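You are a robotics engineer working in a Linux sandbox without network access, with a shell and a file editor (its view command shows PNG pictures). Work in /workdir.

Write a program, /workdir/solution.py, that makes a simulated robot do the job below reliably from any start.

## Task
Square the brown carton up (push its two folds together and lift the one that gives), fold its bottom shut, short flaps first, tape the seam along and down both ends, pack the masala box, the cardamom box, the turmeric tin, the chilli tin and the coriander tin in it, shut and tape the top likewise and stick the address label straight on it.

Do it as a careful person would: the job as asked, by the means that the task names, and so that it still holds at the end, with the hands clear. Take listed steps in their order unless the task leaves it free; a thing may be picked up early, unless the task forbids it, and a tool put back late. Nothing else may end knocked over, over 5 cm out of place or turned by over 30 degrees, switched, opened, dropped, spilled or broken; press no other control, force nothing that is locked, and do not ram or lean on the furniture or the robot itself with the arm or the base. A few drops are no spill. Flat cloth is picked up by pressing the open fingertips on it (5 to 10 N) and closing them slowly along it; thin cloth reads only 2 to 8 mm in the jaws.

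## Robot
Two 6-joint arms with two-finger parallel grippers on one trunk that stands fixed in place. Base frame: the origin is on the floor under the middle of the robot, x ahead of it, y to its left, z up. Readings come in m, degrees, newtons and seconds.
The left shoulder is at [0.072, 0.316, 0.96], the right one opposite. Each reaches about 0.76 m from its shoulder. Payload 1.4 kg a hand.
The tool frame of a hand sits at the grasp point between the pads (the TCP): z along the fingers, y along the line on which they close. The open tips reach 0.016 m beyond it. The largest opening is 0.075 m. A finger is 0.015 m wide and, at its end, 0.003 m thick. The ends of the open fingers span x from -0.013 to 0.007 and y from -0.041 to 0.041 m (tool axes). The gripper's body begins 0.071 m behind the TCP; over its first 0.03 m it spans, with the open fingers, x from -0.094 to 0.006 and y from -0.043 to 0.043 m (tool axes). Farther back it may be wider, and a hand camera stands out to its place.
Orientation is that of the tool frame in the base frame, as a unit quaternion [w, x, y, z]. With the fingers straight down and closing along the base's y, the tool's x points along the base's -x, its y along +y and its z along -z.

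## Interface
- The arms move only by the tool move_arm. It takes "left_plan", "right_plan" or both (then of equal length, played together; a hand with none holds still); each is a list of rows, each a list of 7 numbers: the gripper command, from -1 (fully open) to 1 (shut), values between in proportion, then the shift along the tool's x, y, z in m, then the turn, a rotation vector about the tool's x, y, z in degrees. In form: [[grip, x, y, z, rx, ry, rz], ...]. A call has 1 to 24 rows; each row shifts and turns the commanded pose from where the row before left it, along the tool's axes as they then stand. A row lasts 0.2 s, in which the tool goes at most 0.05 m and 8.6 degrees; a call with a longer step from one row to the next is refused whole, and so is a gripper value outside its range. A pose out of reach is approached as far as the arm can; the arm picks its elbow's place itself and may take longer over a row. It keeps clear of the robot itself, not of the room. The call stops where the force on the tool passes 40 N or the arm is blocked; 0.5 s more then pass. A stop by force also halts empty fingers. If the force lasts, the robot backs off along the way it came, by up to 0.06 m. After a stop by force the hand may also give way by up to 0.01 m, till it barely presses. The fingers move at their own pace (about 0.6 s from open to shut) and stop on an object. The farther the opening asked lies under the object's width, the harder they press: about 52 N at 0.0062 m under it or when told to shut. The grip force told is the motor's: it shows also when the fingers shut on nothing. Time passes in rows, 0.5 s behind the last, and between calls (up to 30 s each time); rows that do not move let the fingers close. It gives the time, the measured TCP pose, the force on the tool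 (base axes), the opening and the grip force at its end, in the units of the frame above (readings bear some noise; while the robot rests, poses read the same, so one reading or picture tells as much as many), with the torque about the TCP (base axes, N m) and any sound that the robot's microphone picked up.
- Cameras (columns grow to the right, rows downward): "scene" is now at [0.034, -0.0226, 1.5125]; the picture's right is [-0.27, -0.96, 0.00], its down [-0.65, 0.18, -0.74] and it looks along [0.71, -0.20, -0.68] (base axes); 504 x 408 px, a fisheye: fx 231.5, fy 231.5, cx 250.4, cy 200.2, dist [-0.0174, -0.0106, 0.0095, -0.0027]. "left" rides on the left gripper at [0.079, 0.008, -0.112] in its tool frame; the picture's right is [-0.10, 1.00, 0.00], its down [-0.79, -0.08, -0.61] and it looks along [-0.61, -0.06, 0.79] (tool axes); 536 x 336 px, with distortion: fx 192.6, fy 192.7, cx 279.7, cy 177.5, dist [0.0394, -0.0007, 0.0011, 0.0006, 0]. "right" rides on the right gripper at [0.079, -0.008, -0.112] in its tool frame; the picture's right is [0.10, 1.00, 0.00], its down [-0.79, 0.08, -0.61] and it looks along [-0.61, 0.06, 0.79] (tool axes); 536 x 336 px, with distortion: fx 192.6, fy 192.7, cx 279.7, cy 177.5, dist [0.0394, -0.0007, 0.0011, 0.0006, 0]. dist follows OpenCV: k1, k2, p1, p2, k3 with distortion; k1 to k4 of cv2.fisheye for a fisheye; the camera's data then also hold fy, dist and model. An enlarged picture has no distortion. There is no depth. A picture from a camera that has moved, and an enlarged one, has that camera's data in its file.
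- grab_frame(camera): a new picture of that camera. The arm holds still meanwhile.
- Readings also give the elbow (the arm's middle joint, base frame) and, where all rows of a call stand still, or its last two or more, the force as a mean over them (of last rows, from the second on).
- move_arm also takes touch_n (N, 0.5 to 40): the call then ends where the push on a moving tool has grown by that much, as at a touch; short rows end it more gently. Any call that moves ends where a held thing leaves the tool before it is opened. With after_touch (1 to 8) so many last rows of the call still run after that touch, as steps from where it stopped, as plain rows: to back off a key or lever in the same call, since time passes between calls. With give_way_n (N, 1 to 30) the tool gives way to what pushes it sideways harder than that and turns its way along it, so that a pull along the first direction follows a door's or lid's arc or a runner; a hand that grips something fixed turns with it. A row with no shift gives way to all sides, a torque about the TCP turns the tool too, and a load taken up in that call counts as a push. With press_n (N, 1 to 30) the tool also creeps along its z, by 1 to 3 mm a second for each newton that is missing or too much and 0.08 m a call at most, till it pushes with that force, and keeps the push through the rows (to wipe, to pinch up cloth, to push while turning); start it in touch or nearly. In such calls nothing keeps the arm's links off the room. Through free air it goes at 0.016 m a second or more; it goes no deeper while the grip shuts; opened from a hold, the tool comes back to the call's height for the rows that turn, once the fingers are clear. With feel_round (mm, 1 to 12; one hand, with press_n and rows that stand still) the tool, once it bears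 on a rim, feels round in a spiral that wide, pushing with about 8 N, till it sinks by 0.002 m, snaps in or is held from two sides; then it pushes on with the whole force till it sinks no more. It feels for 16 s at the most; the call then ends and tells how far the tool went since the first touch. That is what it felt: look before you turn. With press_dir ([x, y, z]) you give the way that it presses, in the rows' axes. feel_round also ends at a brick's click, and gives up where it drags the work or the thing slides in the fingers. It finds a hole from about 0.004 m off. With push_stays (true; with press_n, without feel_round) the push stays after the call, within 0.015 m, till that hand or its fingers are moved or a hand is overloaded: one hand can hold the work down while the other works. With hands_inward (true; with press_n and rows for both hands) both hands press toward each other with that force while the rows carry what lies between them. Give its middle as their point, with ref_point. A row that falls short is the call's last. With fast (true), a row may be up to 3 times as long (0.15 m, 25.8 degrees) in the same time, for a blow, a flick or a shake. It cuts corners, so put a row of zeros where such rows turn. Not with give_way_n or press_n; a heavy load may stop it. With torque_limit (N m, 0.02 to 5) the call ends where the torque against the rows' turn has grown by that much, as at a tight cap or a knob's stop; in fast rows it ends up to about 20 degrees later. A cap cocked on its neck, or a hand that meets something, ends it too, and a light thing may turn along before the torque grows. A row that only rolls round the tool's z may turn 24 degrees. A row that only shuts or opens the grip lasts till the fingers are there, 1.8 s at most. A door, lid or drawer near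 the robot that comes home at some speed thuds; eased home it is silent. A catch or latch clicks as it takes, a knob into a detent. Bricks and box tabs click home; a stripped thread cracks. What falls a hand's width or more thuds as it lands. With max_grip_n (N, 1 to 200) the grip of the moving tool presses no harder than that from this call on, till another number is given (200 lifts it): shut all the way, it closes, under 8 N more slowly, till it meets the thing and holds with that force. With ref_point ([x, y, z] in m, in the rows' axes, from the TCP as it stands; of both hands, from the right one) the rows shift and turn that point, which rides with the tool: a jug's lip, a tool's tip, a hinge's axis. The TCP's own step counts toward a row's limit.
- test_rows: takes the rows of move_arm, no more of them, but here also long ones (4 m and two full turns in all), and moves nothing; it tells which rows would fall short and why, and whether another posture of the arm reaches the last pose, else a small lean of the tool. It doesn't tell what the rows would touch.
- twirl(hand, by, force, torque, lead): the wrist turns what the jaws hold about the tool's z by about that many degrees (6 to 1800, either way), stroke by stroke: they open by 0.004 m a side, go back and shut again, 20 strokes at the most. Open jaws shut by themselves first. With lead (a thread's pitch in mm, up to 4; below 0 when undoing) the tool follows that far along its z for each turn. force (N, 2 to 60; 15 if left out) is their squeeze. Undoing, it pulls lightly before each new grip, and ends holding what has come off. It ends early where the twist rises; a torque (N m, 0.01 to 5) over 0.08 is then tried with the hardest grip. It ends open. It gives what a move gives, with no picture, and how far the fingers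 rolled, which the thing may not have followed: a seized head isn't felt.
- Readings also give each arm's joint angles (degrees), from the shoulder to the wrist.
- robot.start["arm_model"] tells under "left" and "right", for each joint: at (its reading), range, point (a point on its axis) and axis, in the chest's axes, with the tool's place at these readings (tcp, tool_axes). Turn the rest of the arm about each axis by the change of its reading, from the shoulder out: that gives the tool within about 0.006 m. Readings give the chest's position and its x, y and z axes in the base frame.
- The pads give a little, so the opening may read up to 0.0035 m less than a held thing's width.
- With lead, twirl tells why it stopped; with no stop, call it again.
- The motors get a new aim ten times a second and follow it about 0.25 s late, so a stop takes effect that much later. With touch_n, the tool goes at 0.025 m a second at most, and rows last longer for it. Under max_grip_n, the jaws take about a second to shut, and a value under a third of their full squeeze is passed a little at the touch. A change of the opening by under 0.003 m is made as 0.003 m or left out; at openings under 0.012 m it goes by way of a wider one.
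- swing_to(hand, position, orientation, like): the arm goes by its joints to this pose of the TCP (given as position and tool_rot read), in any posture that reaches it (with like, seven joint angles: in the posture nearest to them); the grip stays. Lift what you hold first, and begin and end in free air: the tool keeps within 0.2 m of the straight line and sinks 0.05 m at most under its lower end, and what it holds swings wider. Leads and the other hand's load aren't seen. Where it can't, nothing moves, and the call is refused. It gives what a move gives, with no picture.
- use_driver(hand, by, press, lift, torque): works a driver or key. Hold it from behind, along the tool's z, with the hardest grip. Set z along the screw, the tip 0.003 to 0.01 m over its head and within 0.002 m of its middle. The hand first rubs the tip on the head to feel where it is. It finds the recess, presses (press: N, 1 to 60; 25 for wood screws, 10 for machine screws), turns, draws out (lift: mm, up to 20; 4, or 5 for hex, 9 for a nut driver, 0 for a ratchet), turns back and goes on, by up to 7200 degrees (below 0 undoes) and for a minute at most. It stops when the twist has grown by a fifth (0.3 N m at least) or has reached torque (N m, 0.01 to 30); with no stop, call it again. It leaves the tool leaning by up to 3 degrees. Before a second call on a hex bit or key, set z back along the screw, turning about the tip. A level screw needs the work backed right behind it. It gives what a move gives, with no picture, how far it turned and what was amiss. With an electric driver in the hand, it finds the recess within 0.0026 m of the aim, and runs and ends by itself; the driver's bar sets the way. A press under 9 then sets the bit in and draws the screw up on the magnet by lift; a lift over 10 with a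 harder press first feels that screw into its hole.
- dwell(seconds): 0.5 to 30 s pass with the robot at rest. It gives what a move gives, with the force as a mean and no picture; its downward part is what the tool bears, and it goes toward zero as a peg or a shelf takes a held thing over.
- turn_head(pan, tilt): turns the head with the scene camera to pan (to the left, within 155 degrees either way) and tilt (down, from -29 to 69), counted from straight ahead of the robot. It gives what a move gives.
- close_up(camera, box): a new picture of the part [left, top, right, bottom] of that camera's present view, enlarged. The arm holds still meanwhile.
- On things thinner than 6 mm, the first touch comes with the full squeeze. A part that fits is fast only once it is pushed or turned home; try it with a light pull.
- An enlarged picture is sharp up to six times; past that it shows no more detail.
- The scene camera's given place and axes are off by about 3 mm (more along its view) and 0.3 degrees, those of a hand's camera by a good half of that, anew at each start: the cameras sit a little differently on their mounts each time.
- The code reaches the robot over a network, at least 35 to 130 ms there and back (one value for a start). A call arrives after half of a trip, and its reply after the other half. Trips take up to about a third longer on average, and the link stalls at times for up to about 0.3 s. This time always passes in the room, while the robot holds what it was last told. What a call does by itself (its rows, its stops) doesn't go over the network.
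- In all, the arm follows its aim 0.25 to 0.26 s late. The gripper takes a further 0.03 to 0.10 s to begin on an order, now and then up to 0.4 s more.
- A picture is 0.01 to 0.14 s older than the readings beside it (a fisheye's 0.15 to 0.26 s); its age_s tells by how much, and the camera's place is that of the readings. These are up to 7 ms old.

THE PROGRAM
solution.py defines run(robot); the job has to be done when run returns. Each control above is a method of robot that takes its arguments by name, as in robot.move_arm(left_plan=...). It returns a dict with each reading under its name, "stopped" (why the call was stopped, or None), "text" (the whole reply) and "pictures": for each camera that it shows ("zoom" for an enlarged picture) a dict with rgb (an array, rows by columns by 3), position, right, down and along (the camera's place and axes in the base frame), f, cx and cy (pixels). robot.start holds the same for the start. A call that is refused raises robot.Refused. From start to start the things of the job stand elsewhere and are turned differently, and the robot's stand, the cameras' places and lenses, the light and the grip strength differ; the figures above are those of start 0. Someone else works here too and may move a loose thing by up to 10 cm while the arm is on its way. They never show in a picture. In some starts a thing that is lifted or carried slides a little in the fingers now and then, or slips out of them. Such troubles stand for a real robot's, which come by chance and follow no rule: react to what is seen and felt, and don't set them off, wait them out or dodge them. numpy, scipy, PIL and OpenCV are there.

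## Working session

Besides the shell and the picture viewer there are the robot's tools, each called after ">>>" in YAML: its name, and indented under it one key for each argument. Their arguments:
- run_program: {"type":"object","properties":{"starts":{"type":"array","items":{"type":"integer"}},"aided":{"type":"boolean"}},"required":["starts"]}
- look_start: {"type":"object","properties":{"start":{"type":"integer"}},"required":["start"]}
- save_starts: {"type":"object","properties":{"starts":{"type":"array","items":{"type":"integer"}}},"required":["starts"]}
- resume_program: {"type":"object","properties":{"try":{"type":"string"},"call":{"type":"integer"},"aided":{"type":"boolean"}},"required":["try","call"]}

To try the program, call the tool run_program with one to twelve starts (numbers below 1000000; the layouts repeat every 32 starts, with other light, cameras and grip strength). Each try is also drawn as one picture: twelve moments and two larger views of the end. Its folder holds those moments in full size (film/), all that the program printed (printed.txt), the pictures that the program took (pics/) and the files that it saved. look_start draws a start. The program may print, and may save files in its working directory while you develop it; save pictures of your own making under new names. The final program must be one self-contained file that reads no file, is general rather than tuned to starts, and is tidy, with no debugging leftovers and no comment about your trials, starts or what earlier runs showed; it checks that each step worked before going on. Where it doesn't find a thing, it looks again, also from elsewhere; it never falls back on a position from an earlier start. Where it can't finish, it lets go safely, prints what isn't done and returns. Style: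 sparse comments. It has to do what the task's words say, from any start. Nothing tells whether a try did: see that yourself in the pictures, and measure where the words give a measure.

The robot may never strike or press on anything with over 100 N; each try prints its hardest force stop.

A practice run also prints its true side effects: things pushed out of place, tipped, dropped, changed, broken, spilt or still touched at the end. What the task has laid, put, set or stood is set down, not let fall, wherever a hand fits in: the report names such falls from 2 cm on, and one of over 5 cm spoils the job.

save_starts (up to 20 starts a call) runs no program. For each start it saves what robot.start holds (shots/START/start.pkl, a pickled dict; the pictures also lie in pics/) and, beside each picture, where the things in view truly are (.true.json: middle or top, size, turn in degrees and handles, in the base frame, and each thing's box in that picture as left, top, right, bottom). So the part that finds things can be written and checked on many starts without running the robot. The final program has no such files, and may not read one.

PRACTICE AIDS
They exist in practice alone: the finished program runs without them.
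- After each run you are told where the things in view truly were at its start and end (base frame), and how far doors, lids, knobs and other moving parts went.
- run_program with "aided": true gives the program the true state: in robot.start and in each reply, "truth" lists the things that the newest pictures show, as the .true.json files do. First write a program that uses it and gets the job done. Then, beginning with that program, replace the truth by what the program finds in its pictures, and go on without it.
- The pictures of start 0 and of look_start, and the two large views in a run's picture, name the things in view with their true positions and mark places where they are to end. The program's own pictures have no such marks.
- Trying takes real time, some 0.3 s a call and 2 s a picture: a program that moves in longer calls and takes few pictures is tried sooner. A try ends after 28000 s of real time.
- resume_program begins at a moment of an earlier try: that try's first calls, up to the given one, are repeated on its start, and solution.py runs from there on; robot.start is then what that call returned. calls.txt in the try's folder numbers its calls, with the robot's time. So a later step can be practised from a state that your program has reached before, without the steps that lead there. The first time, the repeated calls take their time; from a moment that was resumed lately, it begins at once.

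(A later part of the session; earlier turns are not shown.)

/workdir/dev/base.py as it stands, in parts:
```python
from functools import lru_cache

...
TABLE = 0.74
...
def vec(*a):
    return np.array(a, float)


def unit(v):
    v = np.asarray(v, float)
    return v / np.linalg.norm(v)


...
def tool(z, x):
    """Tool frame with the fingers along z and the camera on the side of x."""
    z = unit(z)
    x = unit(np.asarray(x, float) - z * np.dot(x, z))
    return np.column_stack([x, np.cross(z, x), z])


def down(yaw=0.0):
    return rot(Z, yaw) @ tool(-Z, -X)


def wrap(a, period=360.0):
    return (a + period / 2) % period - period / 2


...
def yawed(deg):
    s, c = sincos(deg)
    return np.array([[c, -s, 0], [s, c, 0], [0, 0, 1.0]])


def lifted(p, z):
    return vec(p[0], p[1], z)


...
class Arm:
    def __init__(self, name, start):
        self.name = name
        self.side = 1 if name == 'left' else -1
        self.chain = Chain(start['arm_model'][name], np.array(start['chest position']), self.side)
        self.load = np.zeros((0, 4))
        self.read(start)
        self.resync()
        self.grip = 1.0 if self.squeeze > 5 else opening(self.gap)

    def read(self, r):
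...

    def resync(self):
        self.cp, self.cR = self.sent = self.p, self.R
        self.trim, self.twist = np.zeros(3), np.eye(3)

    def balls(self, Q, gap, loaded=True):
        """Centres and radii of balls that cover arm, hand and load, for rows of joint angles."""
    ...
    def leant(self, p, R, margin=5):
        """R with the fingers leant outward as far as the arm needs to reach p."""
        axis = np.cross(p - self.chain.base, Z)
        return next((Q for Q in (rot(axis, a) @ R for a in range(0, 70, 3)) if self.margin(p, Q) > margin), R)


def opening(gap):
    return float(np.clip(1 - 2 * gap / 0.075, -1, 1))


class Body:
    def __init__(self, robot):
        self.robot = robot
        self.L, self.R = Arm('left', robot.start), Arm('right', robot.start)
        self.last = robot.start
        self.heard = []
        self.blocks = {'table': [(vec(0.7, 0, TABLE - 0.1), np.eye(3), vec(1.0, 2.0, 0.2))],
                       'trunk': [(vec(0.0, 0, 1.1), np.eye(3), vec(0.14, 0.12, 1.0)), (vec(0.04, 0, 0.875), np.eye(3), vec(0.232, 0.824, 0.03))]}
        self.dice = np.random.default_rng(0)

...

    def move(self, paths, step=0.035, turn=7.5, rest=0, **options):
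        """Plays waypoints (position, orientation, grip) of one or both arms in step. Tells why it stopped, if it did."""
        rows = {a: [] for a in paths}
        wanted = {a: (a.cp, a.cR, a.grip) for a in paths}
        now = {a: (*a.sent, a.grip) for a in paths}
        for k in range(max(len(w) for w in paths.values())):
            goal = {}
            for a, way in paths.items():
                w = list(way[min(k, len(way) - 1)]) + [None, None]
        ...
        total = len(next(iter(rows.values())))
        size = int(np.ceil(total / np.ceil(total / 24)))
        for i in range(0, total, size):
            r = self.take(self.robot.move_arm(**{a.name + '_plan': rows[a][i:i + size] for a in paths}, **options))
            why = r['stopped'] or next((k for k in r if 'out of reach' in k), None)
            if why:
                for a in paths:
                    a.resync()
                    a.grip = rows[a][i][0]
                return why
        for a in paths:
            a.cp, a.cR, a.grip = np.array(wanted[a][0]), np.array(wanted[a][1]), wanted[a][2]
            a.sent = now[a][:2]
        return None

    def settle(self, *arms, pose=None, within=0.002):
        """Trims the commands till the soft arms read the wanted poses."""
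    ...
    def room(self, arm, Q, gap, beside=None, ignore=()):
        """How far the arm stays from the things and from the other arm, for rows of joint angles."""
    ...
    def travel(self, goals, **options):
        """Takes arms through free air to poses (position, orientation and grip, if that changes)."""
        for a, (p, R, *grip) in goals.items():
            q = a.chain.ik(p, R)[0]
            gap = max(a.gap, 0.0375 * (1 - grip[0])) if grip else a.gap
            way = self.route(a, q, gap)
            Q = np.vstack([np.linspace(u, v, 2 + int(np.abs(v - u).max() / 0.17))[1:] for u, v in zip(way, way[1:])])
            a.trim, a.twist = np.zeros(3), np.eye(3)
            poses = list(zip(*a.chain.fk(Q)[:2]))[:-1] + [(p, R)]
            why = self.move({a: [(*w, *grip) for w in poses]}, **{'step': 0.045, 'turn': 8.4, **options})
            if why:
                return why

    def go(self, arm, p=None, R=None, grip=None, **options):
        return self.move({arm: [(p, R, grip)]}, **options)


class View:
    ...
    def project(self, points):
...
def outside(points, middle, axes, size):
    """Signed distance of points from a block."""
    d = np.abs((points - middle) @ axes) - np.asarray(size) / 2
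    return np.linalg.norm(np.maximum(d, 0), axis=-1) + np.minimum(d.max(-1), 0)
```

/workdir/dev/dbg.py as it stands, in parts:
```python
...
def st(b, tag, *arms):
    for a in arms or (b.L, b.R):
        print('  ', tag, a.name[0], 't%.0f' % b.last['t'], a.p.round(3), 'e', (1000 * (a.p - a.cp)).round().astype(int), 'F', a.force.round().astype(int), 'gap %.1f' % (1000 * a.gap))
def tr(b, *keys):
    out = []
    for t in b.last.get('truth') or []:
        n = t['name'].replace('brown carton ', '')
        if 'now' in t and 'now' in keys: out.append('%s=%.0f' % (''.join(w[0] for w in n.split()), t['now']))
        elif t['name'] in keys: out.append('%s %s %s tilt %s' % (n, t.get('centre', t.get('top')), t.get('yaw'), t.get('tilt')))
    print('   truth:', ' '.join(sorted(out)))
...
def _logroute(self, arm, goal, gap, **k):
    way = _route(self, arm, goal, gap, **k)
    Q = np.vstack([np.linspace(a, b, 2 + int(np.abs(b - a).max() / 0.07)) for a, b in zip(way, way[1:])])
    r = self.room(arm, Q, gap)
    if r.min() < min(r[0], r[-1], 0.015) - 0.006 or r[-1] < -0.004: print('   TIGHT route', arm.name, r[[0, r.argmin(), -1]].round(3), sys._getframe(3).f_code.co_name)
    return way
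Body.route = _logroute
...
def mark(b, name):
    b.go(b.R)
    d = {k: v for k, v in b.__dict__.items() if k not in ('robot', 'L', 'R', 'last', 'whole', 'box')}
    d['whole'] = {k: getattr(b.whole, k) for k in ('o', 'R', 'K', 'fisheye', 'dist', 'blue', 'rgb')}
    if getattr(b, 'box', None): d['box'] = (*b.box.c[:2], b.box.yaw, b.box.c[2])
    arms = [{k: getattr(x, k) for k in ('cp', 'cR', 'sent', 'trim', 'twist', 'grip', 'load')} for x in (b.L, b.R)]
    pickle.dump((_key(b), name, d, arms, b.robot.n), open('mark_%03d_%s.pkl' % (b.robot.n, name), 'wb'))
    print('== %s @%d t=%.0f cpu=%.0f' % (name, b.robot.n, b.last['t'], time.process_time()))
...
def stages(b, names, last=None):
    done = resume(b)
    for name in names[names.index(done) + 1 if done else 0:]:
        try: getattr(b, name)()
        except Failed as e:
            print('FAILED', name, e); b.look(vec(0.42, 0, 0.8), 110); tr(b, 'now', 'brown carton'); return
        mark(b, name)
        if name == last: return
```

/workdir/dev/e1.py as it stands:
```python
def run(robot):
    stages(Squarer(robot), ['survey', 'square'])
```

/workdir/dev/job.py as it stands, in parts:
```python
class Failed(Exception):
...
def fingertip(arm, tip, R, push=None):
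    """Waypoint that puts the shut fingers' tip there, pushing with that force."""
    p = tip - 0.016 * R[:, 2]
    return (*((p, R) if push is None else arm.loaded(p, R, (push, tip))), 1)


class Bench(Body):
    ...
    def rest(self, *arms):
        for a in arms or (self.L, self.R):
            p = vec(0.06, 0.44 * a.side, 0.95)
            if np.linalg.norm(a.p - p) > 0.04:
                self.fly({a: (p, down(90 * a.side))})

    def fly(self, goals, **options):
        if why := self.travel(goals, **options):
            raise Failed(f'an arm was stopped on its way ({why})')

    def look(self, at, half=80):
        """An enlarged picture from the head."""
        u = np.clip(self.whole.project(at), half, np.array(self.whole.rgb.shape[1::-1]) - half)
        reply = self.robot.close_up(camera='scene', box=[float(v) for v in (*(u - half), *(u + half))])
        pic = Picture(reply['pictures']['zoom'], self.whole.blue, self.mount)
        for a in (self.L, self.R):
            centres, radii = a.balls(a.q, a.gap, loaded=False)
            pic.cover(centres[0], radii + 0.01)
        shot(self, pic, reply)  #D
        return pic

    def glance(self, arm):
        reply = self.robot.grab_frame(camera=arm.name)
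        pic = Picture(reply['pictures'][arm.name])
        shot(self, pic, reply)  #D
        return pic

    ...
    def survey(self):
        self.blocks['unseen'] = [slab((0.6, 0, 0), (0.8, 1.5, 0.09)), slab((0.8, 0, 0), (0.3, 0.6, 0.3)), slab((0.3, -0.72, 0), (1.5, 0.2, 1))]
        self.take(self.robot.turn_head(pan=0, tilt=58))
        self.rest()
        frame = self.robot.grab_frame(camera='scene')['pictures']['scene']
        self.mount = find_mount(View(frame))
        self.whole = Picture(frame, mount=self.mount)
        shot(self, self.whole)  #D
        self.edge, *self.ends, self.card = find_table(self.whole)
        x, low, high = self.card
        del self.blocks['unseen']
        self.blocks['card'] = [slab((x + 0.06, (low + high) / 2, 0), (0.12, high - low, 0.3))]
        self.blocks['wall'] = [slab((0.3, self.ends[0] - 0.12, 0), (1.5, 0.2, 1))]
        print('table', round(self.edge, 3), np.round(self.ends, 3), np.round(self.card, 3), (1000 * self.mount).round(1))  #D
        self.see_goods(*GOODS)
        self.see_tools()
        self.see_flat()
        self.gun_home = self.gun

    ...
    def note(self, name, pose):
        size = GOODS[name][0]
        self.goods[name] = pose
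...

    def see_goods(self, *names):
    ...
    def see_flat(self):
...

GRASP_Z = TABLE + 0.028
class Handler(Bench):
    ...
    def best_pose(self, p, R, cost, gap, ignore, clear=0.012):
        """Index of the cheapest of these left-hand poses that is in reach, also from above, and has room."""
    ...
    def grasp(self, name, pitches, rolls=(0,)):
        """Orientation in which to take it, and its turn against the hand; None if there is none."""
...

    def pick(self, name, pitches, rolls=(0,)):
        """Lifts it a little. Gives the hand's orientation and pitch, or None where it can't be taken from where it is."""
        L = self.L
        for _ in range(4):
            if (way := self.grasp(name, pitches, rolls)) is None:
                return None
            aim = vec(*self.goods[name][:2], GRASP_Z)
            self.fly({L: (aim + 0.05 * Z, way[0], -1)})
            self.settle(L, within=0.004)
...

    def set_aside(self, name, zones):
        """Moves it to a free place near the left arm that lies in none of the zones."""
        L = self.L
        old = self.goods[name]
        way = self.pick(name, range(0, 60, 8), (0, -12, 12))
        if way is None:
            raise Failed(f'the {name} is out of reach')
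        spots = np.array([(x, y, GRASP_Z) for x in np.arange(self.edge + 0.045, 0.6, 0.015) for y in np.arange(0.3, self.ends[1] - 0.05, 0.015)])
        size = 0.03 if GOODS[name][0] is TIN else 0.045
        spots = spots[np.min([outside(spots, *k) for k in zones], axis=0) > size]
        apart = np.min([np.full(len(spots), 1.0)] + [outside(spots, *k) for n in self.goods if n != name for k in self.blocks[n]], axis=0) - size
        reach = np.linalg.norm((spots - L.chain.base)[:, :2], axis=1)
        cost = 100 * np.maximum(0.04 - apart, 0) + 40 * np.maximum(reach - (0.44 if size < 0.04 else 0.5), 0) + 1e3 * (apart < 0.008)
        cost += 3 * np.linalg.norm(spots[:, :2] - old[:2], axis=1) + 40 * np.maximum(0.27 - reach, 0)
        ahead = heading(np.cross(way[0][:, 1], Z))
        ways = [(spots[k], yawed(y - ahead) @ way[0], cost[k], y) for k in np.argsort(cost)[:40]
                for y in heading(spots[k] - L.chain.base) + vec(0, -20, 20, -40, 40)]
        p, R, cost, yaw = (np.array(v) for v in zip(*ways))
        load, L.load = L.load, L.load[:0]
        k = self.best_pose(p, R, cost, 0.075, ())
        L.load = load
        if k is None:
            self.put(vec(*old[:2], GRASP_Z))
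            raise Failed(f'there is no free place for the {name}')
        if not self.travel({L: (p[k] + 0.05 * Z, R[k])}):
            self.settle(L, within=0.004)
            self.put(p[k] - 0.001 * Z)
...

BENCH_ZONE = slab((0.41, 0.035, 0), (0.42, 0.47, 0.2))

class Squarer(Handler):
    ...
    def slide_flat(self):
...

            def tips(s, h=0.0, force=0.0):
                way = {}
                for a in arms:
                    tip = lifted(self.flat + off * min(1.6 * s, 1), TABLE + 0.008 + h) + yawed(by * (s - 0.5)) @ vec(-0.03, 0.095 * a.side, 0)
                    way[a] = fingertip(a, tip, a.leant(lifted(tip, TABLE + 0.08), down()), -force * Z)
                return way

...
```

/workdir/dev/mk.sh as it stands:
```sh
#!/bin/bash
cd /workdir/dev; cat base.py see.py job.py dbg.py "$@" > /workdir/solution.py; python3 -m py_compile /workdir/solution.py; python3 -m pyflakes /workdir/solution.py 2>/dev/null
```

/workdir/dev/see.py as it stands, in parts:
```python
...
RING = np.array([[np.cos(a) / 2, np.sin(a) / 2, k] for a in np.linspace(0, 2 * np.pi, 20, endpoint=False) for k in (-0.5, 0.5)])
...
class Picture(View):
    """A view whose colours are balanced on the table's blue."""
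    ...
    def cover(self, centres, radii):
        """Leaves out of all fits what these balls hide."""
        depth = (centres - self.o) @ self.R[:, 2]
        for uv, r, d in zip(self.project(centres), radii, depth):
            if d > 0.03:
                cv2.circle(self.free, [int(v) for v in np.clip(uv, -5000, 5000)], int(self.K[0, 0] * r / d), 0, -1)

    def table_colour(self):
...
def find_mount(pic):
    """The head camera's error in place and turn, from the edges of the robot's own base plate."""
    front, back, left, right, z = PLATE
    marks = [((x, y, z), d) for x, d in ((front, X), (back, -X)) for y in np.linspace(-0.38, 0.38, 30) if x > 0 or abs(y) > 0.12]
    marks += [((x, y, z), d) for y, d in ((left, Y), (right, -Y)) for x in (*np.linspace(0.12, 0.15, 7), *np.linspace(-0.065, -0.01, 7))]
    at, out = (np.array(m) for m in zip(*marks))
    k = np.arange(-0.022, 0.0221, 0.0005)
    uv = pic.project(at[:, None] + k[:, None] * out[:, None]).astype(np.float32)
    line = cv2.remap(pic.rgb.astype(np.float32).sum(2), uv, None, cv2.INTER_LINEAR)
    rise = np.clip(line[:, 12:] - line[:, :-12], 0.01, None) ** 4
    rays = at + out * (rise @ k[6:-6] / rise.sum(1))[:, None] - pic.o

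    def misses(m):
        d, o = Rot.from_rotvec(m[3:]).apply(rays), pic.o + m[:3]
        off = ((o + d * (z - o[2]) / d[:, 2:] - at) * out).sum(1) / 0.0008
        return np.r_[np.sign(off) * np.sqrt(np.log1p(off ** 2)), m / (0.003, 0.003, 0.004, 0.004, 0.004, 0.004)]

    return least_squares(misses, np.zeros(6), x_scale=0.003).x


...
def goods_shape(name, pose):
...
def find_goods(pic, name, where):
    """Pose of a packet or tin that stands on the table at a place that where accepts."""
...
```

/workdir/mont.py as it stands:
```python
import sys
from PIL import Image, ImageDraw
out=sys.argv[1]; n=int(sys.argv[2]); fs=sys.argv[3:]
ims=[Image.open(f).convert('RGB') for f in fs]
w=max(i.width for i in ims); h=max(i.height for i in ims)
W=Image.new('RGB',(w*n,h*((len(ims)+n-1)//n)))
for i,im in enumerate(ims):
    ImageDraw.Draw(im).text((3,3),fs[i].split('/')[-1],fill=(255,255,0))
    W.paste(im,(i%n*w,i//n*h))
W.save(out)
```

>>> run_program:
  starts: [28,32,53]
  aided: true

```text
start 28: the program ran to its end; ended at 169 s after 71 calls; force stops 0; side effects: none; picture: runs/064_start28/film.png
truly, at the start (base frame, m): brown carton middle [0.415, 0.075, 0.742], turned -90.0 degrees; masala box middle [0.49, 0.444, 0.758], turned -144.0 degrees; brown carton inside top [0.37, 0.075, 0.818], turned -90.0 degrees; cardamom box middle [0.553, 0.277, 0.758], turned 27.0 degrees; turmeric tin middle [0.27, 0.364, 0.76], turned -55.0 degrees; chilli tin middle [0.374, 0.37, 0.76], turned 18.0 degrees; coriander tin middle [0.624, 0.187, 0.76], turned -115.0 degrees; address label middle [0.405, -0.43, 0.815], turned -90.0 degrees; label feeder middle [0.431, -0.43, 0.777], turned -90.0 degrees; red tape gun middle [0.438, -0.281, 0.769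], turned 2.0 degrees; brown carton left bottom flap middle [0.33, 0.11, 0.748], turned to 0.0 degrees (shut 90.0, open 0.0); brown carton left wall middle [0.415, 0.11, 0.748], turned to 2.0 degrees (shut 90.0, open 0.0); brown carton front bottom flap middle [0.326, 0.075, 0.742], turned to 0.0 degrees (shut 90.0, open 0.0); brown carton left top flap middle [0.5, 0.11, 0.748], turned to 0.0 degrees (shut 90.0, open 0.0); brown carton right bottom flap middle [0.33, -0.11, 0.744], turned to -0.0 degrees (shut 90.0, open 0.0); brown carton front top flap middle [0.504, 0.075, 0.742], turned to 0.0 degrees (shut 90.0, open 0.0)
truly, at the end (base frame, m): masala box middle [0.49, 0.444, 0.758], turned -144.0 degrees; cardamom box middle [0.546, 0.345, 0.758], turned 6.0 degrees; turmeric tin middle [0.27, 0.364, 0.76], turned -55.0 degrees; chilli tin middle [0.374, 0.37, 0.76], turned 18.0 degrees; coriander tin middle [0.382, 0.472, 0.76], turned -89.0 degrees; address label middle [0.405, -0.43, 0.815], turned -90.0 degrees; brown carton left bottom flap middle [0.336, 0.191, 0.818], turned to -0.0 degrees (shut 90.0, open 0.0); label feeder middle [0.431, -0.43, 0.777], turned -90.0 degrees
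truly, parts that move: brown carton left bottom flap turns from 90 (shut) to 0 (open) degrees: 0 at the start, 0 to 0 on the way, -0 at the end; brown carton left wall turns from 90 (shut) to 0 (open) degrees: 2 at the start, 2 to 97.6 on the way, 97 at the end; brown carton front bottom flap turns from 90 (shut) to 0 (open) degrees: 0 at the start, 0 to 0.1 on the way, 0.1 at the end; brown carton left top flap turns from 90 (shut) to 0 (open) degrees: 0 at the start, 0 to 0 on the way, 0 at the end; brown carton right bottom flap turns from 90 (shut) to 0 (open) degrees: -0 at the start, -0 to -0 on the way, -0 at the end; brown carton front top flap turns from 90 (shut) to 0 (open) degrees: 0 at the start, 0 to 0 on the way, 0 at the end; brown carton right wall turns from 90 (shut) to 0 (open) degrees: 2 at the start, 2 to 135 on the way, 81.3 at the end; brown carton back bottom flap turns from 90 (shut) to 0 (open) degrees: 0 at the start, 0 to 0 on the way, -0 at the end
table 0.233 [-0.692  0.696] [ 0.692 -0.22   0.224] [ 0.6 -2.3 -7.6 -2.3 -4.1  2.3]
seen masala box [ 0.493  0.449 36.062] err [3. 5.] 0.1 
seen red tape gun [ 0.436 -0.279  2.425]
seen address label [ 0.404 -0.431 -0.35 ] err [-1. -1.] -0.3 
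seen flat [ 0.415 -0.001  0.438] err [ 0. -1.] 0.4 None
== survey @8 t=11 cpu=1
hover cardamom box 8 (array([-0.,  5.]), -2)
   grip l t20 [0.554 0.282 0.771] e [1 0 3] F [0 0 2] gap 46.9
   put l t25 [0.549 0.346 0.775] e [1 1 8] F [0 0 2] gap 46.9
hover coriander tin 32 (array([10., -0.]), 0)
   grip l t39 [0.63  0.188 0.771] e [-1  1  3] F [-1  0  1] gap 52.1
   put l t46 [0.381 0.478 0.768] e [-2 -2  0] F [-2 -2  8] gap 52.1
   press l t61 [0.385 0.096 0.765] e [-5  2  7] F [-2  2 11] gap 0.0
   press r t61 [ 0.387 -0.096  0.767] e [-4  0  9] F [-1  0 15] gap 0.0
seen flat [ 0.411 -0.     0.453] err [ 0. -1.] 0.5 None
   press l t84 [0.381 0.095 0.765] e [-6  0  7] F [-1  1 11] gap 0.0
   press r t84 [ 0.383 -0.095  0.767] e [-5  0  9] F [ 2  1 16] gap 0.0
seen flat [0.409 0.    0.375] err [ 0. -1.] 0.4 None
   touch l t112 [0.408 0.205 0.748] e [2 6 4] F [ 1 17 12] gap 0.0
   touch r t112 [ 0.415 -0.169  0.758] e [ -2 -10   2] F [-3 -4  2] gap 0.0
   squeezed l t119 [0.408 0.19  0.75 ] e [  8  28 -21] F [ 0 30 10] gap 0.0
   squeezed r t119 [ 0.42  -0.172  0.782] e [ -3 -79 -27] F [  4 -24   3] gap 0.0
   truth: brown carton [0.409, 0.076, 0.742] -88.0 tilt 0 btf=0 bw=169 lbf=-0 ltf=0 lw=11 rbf=0 rw=11
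   raised l t121 [0.408 0.192 0.748] e [2 6 2] F [ 1 17 12] gap 0.0
   raised r t121 [ 0.417 -0.15   0.846] e [  2 -38  -5] F [  1 -14   5] gap 0.0
   truth: brown carton [0.408, 0.075, 0.742] -89.0 tilt 0 btf=0 bw=142 lbf=-0 ltf=0 lw=38 rbf=0 rw=38
inward 0.021350316169821592
   truth: brown carton [0.413, 0.073, 0.742] -92.0 tilt 0 btf=0 bw=128 fbf=0 lbf=-0 ltf=0 lw=52 rbf=-0 rw=52
seen tube [ 0.411  0.    -1.95  34.325] err [1. 2.] 0.0 None
   hooked l t150 [0.418 0.21  0.747] e [0 5 9] F [-2 15 17] gap 0.0
   hooked r t150 [0.414 0.017 0.908] e [3 3 6] F [-4 -4  4] gap 42.2
   truth: brown carton [0.417, 0.092, 0.743] -91.0 tilt 1 btf=0 bw=82 lbf=-0 ltf=0 lw=98 rbf=-0 rtf=-0 rw=98
   over r t159 [0.417 0.117 0.862] e [ 3  9 26] F [-2 -8 26] gap 41.6
   truth: bbf=-0 brown carton [0.421, 0.115, 0.742] -91.0 tilt 0 btf=0 bw=45 fbf=0 ftf=0 rbf=-0 rtf=-0 rw=135
seen tube [ 0.416  0.006 -1.9   83.638]
== square @71 t=169 cpu=5

start 32: the program ran to its end; ended at 71 s after 35 calls; force stops 0; side effects: none; picture: runs/064_start32/film.png
truly, at the start (base frame, m): masala box middle [0.46, 0.426, 0.758], turned 59.0 degrees; brown carton inside top [0.485, 0.128, 0.818], turned -104.0 degrees; cardamom box middle [0.586, 0.473, 0.758], turned -104.0 degrees; turmeric tin middle [0.677, 0.32, 0.76], turned 44.0 degrees; chilli tin middle [0.341, 0.356, 0.76], turned -115.0 degrees; coriander tin middle [0.684, 0.105, 0.76], turned -145.0 degrees; address label middle [0.406, -0.443, 0.815], turned -112.0 degrees; label feeder middle [0.43, -0.453, 0.777], turned -112.0 degrees; red tape gun middle [0.538, -0.281, 0.769], turned 2.0 degrees; brown carton right bottom flap middle [0.401, -0.042, 0.744], turned to -0.0 degrees (shut 90.0, open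 0.0); brown carton right wall middle [0.484, -0.062, 0.744], turned to 2.0 degrees (shut 90.0, open 0.0); brown carton back bottom flap middle [0.406, -0.007, 0.751], turned to 0.0 degrees (shut 90.0, open 0.0)
truly, at the end (base frame, m): masala box middle [0.46, 0.426, 0.758], turned 59.0 degrees; brown carton inside top [0.485, 0.128, 0.818], turned -104.0 degrees; cardamom box middle [0.586, 0.473, 0.758], turned -104.0 degrees; turmeric tin middle [0.677, 0.32, 0.76], turned 44.0 degrees; chilli tin middle [0.341, 0.356, 0.76], turned -115.0 degrees; coriander tin middle [0.684, 0.107, 0.76], turned -146.0 degrees; address label middle [0.406, -0.443, 0.815], turned -112.0 degrees; label feeder middle [0.43, -0.453, 0.777], turned -112.0 degrees
truly, parts that move: brown carton right bottom flap turns from 90 (shut) to 0 (open) degrees: -0 at the start, -0 to -0 on the way, -0 at the end; brown carton right wall turns from 90 (shut) to 0 (open) degrees: 2 at the start, 2 to 2 on the way, 2 at the end; brown carton back bottom flap turns from 90 (shut) to 0 (open) degrees: 0 at the start, 0 to 0 on the way, 0 at the end; brown carton left bottom flap turns from 90 (shut) to 0 (open) degrees: 0 at the start, 0 to 0 on the way, 0 at the end; brown carton left wall turns from 90 (shut) to 0 (open) degrees: 2 at the start, 2 to 2 on the way, 2 at the end; brown carton front bottom flap turns from 90 (shut) to 0 (open) degrees: 0 at the start, 0 to 0 on the way, 0 at the end; brown carton left top flap turns from 90 (shut) to 0 (open) degrees: 0 at the start, 0 to 0 on the way, 0 at the end; brown carton front top flap turns from 90 (shut) to 0 (open) degrees: 0 at the start, 0 to 0 on the way, 0 at the end
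table 0.329 [-0.696  0.7  ] [ 0.768 -0.204  0.236] [-1.6 -1.2  0.2 -3.6 -3.6  3. ]
seen masala box [ 0.463  0.43  60.062] err [3. 4.] 1.1 
seen red tape gun [ 0.537 -0.279  2.275]
seen address label [  0.405  -0.443 -22.15 ] err [-1. -0.] -0.1 
seen flat [  0.511   0.044 -13.375]
== survey @8 t=10 cpu=1
hover coriander tin 48 (array([ 29., -24.]), 0)
hover coriander tin 48 (array([ 30., -23.]), 0)
hover coriander tin 48 (array([ 26., -24.]), 0)
hover coriander tin 48 (array([ 29., -22.]), 0)
seen masala box [ 0.463  0.43  60.5  ] err [3. 4.] 1.5 
FAILED square the coriander tin could not be picked up
   truth:

start 53: the program ran to its end; ended at 21 s after 16 calls; force stops 0; side effects: none; picture: runs/064_start53/film.png
truly, at the start (base frame, m): brown carton middle [0.375, 0.081, 0.742], turned -13.0 degrees; masala box middle [0.499, 0.587, 0.758], turned 155.0 degrees; brown carton inside top [0.365, 0.037, 0.818], turned -13.0 degrees; cardamom box middle [0.339, 0.391, 0.758], turned 91.0 degrees; turmeric tin middle [0.5, 0.338, 0.76], turned -35.0 degrees; chilli tin middle [0.597, 0.399, 0.76], turned -106.0 degrees; coriander tin middle [0.247, 0.606, 0.76], turned -8.0 degrees; address label middle [0.324, -0.373, 0.815], turned -89.0 degrees; label feeder middle [0.35, -0.372, 0.777], turned -89.0 degrees; red tape gun middle [0.388, -0.181, 0.769], turned 2.0 degrees; brown carton left top flap middle [0.36, 0.172, 0.748], turned to 0.0 degrees (shut 90.0, open 0.0); brown carton front top flap middle [0.395, 0.167, 0.742], turned to 0.0 degrees (shut 90.0, open 0.0); brown carton left wall middle [0.34, 0.089, 0.748], turned to 2.0 degrees (shut 90.0, open 0.0); brown carton front bottom flap middle [0.355, -0.006, 0.742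], turned to 0.0 degrees (shut 90.0, open 0.0); brown carton left bottom flap middle [0.321, 0.006, 0.748], turned to 0.0 degrees (shut 90.0, open 0.0); brown carton back bottom flap middle [0.501, -0.039, 0.751], turned to 0.0 degrees (shut 90.0, open 0.0)
truly, at the end (base frame, m): brown carton middle [0.375, 0.081, 0.742], turned -13.0 degrees; masala box middle [0.499, 0.587, 0.758], turned 155.0 degrees; brown carton inside top [0.365, 0.037, 0.818], turned -13.0 degrees; cardamom box middle [0.352, 0.395, 0.758], turned 96.0 degrees; turmeric tin middle [0.5, 0.338, 0.76], turned -35.0 degrees; chilli tin middle [0.597, 0.399, 0.76], turned -106.0 degrees; address label middle [0.324, -0.373, 0.815], turned -89.0 degrees; brown carton left top flap middle [0.36, 0.172, 0.748], turned to 0.0 degrees (shut 90.0, open 0.0); brown carton front top flap middle [0.395, 0.167, 0.742], turned to 0.0 degrees (shut 90.0, open 0.0); brown carton left wall middle [0.34, 0.089, 0.748], turned to 2.0 degrees (shut 90.0, open 0.0); brown carton back top flap middle [0.541, 0.134, 0.751], turned to 0.0 degrees (shut 90.0, open 0.0); label feeder middle [0.35, -0.372, 0.777], turned -89.0 degrees; brown carton left bottom flap middle [0.321, 0.006, 0.748], turned to 0.0 degrees (shut 90.0, open 0.0); brown carton back wall middle [0.521, 0.047, 0.751], turned to 178.0 degrees (shut 90.0, open 0.0); brown carton front bottom flap middle [0.355, -0.006, 0.742], turned to 0.0 degrees (shut 90.0, open 0.0)
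truly, parts that move: brown carton left top flap turns from 90 (shut) to 0 (open) degrees: 0 at the start, 0 to 0 on the way, 0 at the end; brown carton front top flap turns from 90 (shut) to 0 (open) degrees: 0 at the start, 0 to 0 on the way, 0 at the end; brown carton left wall turns from 90 (shut) to 0 (open) degrees: 2 at the start, 2 to 2 on the way, 2 at the end; brown carton front bottom flap turns from 90 (shut) to 0 (open) degrees: 0 at the start, 0 to 0 on the way, 0 at the end; brown carton left bottom flap turns from 90 (shut) to 0 (open) degrees: 0 at the start, 0 to 0 on the way, 0 at the end; brown carton back bottom flap turns from 90 (shut) to 0 (open) degrees: 0 at the start, 0 to 0 on the way, 0 at the end; brown carton right bottom flap turns from 90 (shut) to 0 (open) degrees: -0 at the start, -0 to -0 on the way, -0 at the end; brown carton back top flap turns from 90 (shut) to 0 (open) degrees: 0 at the start, 0 to 0 on the way, 0 at the end
table 0.197 [-0.596  0.792] [ 0.658 -0.036  0.404] [-5.3 -0.7  0.1 -1.9 -2.6 -0.2]
seen masala box [  0.501   0.593 155.125] err [2. 6.] 0.1 
seen chilli tin [0.601 0.402 0.   ] err [4. 3.] -74.0 
seen coriander tin [0.246 0.612 0.   ] err [-1.  6.] 8.0 
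seen red tape gun [ 0.388 -0.179  2.425]
seen address label [ 0.324 -0.373  0.775] err [-0.  0.] -0.2 
seen flat [ 0.45   0.064 77.25 ] err [ 2. -0.] 0.2 None
== survey @8 t=11 cpu=1
hover cardamom box 0 (array([-6.,  4.]), -4)
   grip l t19 [0.338 0.395 0.768] e [3 0 0] F [-1 -1  2] gap 47.1
   [t=21.0] STOP stopped in row 1 (left hand): the held thing left the tool; the commanded pose is now the measured one
FAILED square the arm was stopped with the cardamom box
   truth: brown carton [0.375, 0.081, 0.742] -13.0 tilt 0 btf=0 bw=178 fbf=0 ftf=0 lbf=0 ltf=0 lw=2
```

```bash
cd /workdir; ls runs/064_start32/*.png runs/064_start53/*.png | tr '\n' ' '; python3 mont.py /tmp/m.png 3 runs/064_start28/p001*.png runs/064_start32/p005*.png runs/064_start28/p006*.png runs/064_start53/p006*.png runs/064_start28/p007*.png runs/064_start28/p010*.png
```

```text
runs/064_start32/film.png runs/064_start32/p001_stages.png runs/064_start32/p002_see_goods.png runs/064_start32/p003_see_tools.png runs/064_start32/p004_see_flat.png runs/064_start32/p005_pick.png runs/064_start32/p006_see_goods.png runs/064_start32/p007_pick.png runs/064_start32/p008_see_goods.png runs/064_start32/p009_pick.png runs/064_start32/p010_see_goods.png runs/064_start32/p011_pick.png runs/064_start32/p012_see_goods.png runs/064_start32/p013_stages.png runs/064_start53/film.png runs/064_start53/p001_stages.png runs/064_start53/p002_see_goods.png runs/064_start53/p003_see_tools.png runs/064_start53/p004_see_flat.png runs/064_start53/p005_pick.png runs/064_start53/p006_stages.png 
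```

View /tmp/m.png

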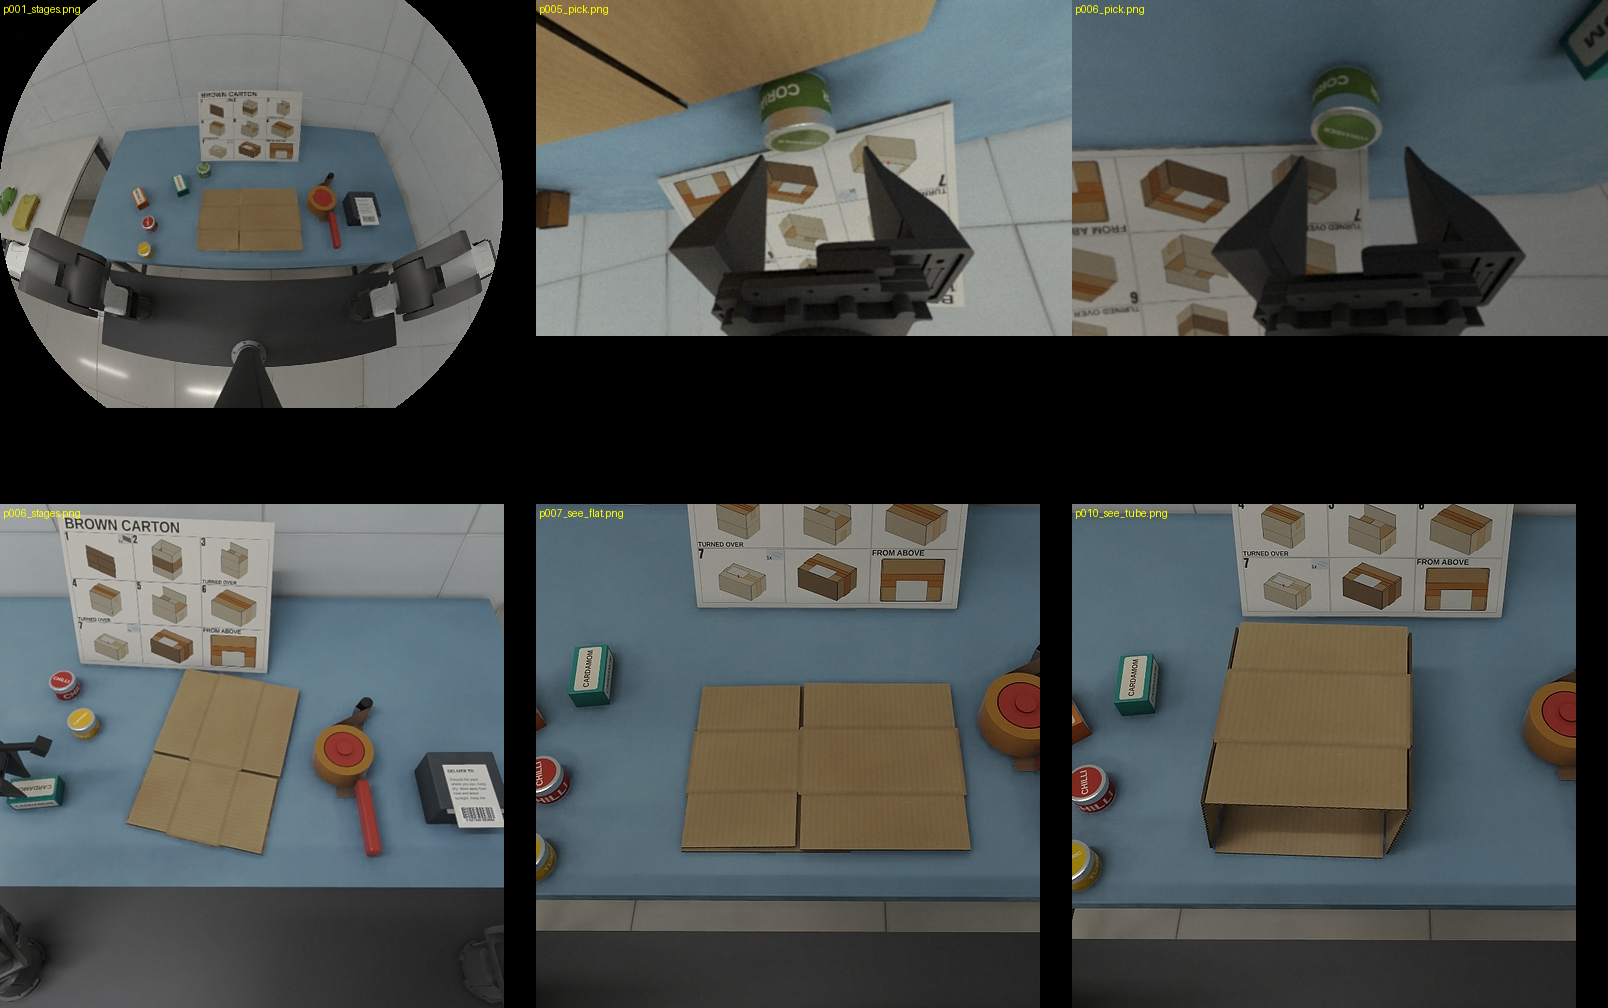

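```bash
cd /workdir/dev; python3 - <<'E'
s=open('see.py').read()
s=s.replace('''    at, out = (np.array(m) for m in zip(*marks))
''','''    at, out = (np.array(m) for m in zip(*(m for m in marks if pic.free[tuple(pic.project(m[0]).astype(int)[::-1])])))
''')
s=s.replace("for y in np.linspace(-0.38, 0.38, 30) if x > 0","for y in np.linspace(-0.39, 0.39, 36) if x > 0").replace("(*np.linspace(0.12, 0.15, 7), *np.linspace(-0.065, -0.01, 7))","np.linspace(-0.066, 0.148, 28)")
s=s.replace('''        depth = (centres - self.o) @ self.R[:, 2]
        for uv, r, d in zip(self.project(centres), radii, depth):
            if d > 0.03:
                cv2.circle(self.free, [int(v) for v in np.clip(uv, -5000, 5000)], int(self.K[0, 0] * r / d), 0, -1)
''','''        for c, r in zip(centres, radii):
            if (c - self.o) @ self.R[:, 2] > 0.02:
                rim = self.project(c + 2 * r * (RING[::2] * (1, 1, 0)) @ tool(c - self.o, self.R[:, 1]).T)
                cv2.fillConvexPoly(self.free, np.clip(rim, -5000, 5000).astype(np.int32), 0)
''')
open('see.py','w').write(s)

s=open('base.py').read()
s=s.replace('''class Body:
''','''class Upset(Exception):
    """A step went wrong in a way that another try may mend."""


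class Body:
''')
s=s.replace('''                    a.grip = rows[a][i][0]
                return why
''','''                    a.grip = rows[a][i][0]
                    if 'left the tool' in why and (a.name + ' hand' in why or len(paths) == 1):
                        a.let_go()
                if strict or 'left the tool' in why:
                    raise Upset(why)
                return why
''')
s=s.replace("def move(self, paths, step=0.035, turn=7.5, rest=0, **options):","def move(self, paths, step=0.035, turn=7.5, rest=0, strict=False, **options):")
s=s.replace('''        self.load = np.zeros((0, 4))
        self.read(start)''','''        self.let_go()
        self.read(start)''')
s=s.replace('''    def resync(self):''','''    def let_go(self):
        self.load, self.source = np.zeros((0, 4)), None

    def resync(self):''')
s=s.replace('''            why = self.move({a: [(*w, *grip) for w in poses]}, **{'step': 0.045, 'turn': 8.4, **options})
            if why:
                return why
''','''            self.move({a: [(*w, *grip) for w in poses]}, **{'step': 0.045, 'turn': 8.4, 'strict': True, **options})
''')
open('base.py','w').write(s)

s=open('job.py').read()
a=s.index("    def fly(self"); b=s.index("    def look(self")
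s=s[:a]+'''    def back_off(self):
        """Sets down what the hands hold where it came from, and takes them clear."""
        for a in (self.L, self.R):
            a.resync()
            if a.source:
                with suppress(Upset):
                    p, R = a.source
                    self.travel({a: (p + 0.05 * Z, R)})
                    self.go(a, p, step=0.012)
            a.let_go()
        self.move({a: [(None, None, min(a.grip, opening(a.gap + 0.025)))] for a in (self.L, self.R)})
        for a in (self.L, self.R):
            with suppress(Upset):
                if self.room(a, a.q, a.gap)[0] < 0.02:
                    self.go(a, p := a.p + 0.04 * (Z - a.R[:, 2]), a.leant(p, a.R), step=0.02)
                self.rest(a)

    def persist(self, step, *args, tries=4):
        for left in range(tries, 0, -1):
            try:
                return step(*args)
            except Upset as trouble:
                print('UPSET', step.__name__, args[:1], trouble)  #D
                self.back_off()
                if left == 1:
                    raise Failed(str(trouble))

    def without_arms(self, pic):
        for a in (self.L, self.R):
            centres, radii = a.balls(a.q, a.gap, loaded=False)
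            pic.cover(centres[0], radii + 0.008)
        return pic

'''+s[b:]
s=s.replace("self.fly(","self.travel(")
s=s.replace('''        pic = Picture(reply['pictures']['zoom'], self.whole.blue, self.mount)
        for a in (self.L, self.R):
            centres, radii = a.balls(a.q, a.gap, loaded=False)
            pic.cover(centres[0], radii + 0.01)
''','''        pic = self.without_arms(Picture(reply['pictures']['zoom'], self.whole.blue, self.mount))
''')
s=s.replace("find_mount(View(frame))","find_mount(self.without_arms(Picture(frame)))")
s=s.replace("p = vec(0.06, 0.44 * a.side, 0.95)","p = vec(0.04, 0.44 * a.side, 0.95)")
a=s.index("    def pick(self"); b=s.index("    def set_aside(self")
s=s[:a]+'''    def pick(self, name, way):
        L, pose = self.L, self.goods[name]
        aim, (R, pitch) = vec(*pose[:2], GRASP_Z), way
        self.travel({L: (aim + 0.055 * Z, R, -1)})
        self.settle(L, within=0.004)
        seen = find_goods(self.glance(L), name, lambda p: np.linalg.norm((p - aim)[:2]) < 0.16)
        if seen is None:
            raise Upset(f'the {name} is not under the hand')
        across = unit(R[:, 1] * (1, 1, 0))
        off = lifted(seen - aim, 0)
        print('hover', name, pitch, round(1000 * off @ across), round(1000 * off @ np.cross(across, Z)), round(wrap(seen[2] - pose[2], 180)))  #D
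        if abs(off @ across) > 0.018 or np.linalg.norm(off) > 0.02 + pitch ** 2 / 60000 or abs(wrap(seen[2] - pose[2], 180)) > 15 + pitch / 3:
            raise Upset(f'the {name} has been moved')
        aim = aim + across * (off @ across)
        self.go(L, aim, step=0.014, strict=True)
        self.go(L, grip=1, max_grip_n=25)
        st(self, 'grip', L)  #D
        if not 0.03 < L.gap < 0.06:
            raise Upset(f'the {name} was missed')
        del self.blocks[name]
        L.load, L.source = np.array([[x, 0, 0.004, 0.026] for x in (-0.02, 0.02)]), (aim, R)
        self.go(L, aim + 0.045 * Z, step=0.025)

    def put(self, p, gap=0.075):
        L = self.L
        self.go(L, p + 0.008 * Z, step=0.014)
        self.go(L, p - np.clip(L.p[2] - L.cp[2], -0.004, 0.008) * Z, step=0.008)
        st(self, 'put', L)  #D
        L.let_go()
        self.go(L, grip=opening(gap))

'''+s[b:]
s=s.replace('''        way = self.pick(name, range(0, 60, 8), (0, -12, 12))
        if way is None:
            raise Failed(f'the {name} is out of reach')
''','''        way = self.grasp(name, range(0, 60, 8), (0, -12, 12))
        if way is None:
            raise Failed(f'the {name} is out of reach')
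''')
a=s.index("        load, L.load = L.load"); b=s.index("BENCH_ZONE =")
s=s[:a]+'''        if (k := self.best_pose(p, R, cost, 0.075, (name,))) is None:
            raise Failed(f'there is no free place for the {name}')
        self.pick(name, way)
        self.travel({L: (p[k] + 0.045 * Z, R[k])})
        self.settle(L, within=0.004)
        self.put(p[k] - 0.001 * Z)
        self.note(name, vec(*p[k, :2], yaw[k] * (size > 0.04)))
        self.go(L, p[k] + 0.06 * Z)

    def clear(self, zones):
        for _ in range(12):
            inside = [n for n, pose in self.goods.items() if min(outside(goods_shape(n, pose)[0], *k).min() for k in zones) < -0.004]
            if not inside:
                return
            try:
                self.set_aside(min(inside, key=lambda n: (self.grasp(n, range(0, 60, 8), (0, -12, 12)) is None, -self.goods[n][1])), zones)
            except Upset as trouble:
                print('UPSET', trouble)  #D
                self.back_off()
                self.see_goods(*self.goods)
        raise Failed('the goods could not be moved out of the way')


'''+s[b:]
a=s.index("            def tips(s, h=0.0"); b=s.index("            self.rest()\n            self.see_flat()\n        raise")
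s=s[:a]+'''            def tip(a, s):
                return lifted(self.flat + off * min(1.6 * s, 1), TABLE + 0.008) + yawed(by * (s - 0.5)) @ vec(-0.03, 0.095 * a.side, 0)

            def press(a, s, h=0.0, force=0.0, draw=0.0):
                push = draw * unit(tip(a, s) - tip(a, s - 0.5) + 1e-6) - force * Z
                return fingertip(a, tip(a, s) + h * Z, a.leant(tip(a, s) + 0.07 * Z, down()), push)

            self.travel({a: press(a, 0, 0.04) for a in arms})
            self.settle(*arms, within=0.004)
            self.move({a: [press(a, 0, 0, 5)] for a in arms}, step=0.014)
            st(self, 'press')  #D
            self.move({a: [press(a, s, 0, 5, 6) for s in np.linspace(0, 1, 6)[1:]] for a in arms}, step=0.016, rest=1)
            st(self, 'drawn'), tr(self, 'brown carton'), print([tip(a, 1) for a in arms], [a.p + 0.016 * a.R[:, 2] for a in arms])  #D
            self.move({a: [press(a, 1, 0, 3), press(a, 1, 0.05)] for a in arms}, step=0.016)
'''+s[b:]
open('job.py','w').write(s)
s=open('base.py').read().replace("from functools import lru_cache","from contextlib import suppress\nfrom functools import lru_cache"); open('base.py','w').write(s)
s=open('dbg.py').read().replace("'grip', 'load')","'grip', 'load', 'source')").replace("except Failed as e:","except (Failed, Upset) as e:").replace("sys._getframe(3).f_code.co_name)\n    return way","sys._getframe(2).f_code.co_name)\n    return way"); open('dbg.py','w').write(s)
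E
./mk.sh e1.py
```

```text
(no output)
```

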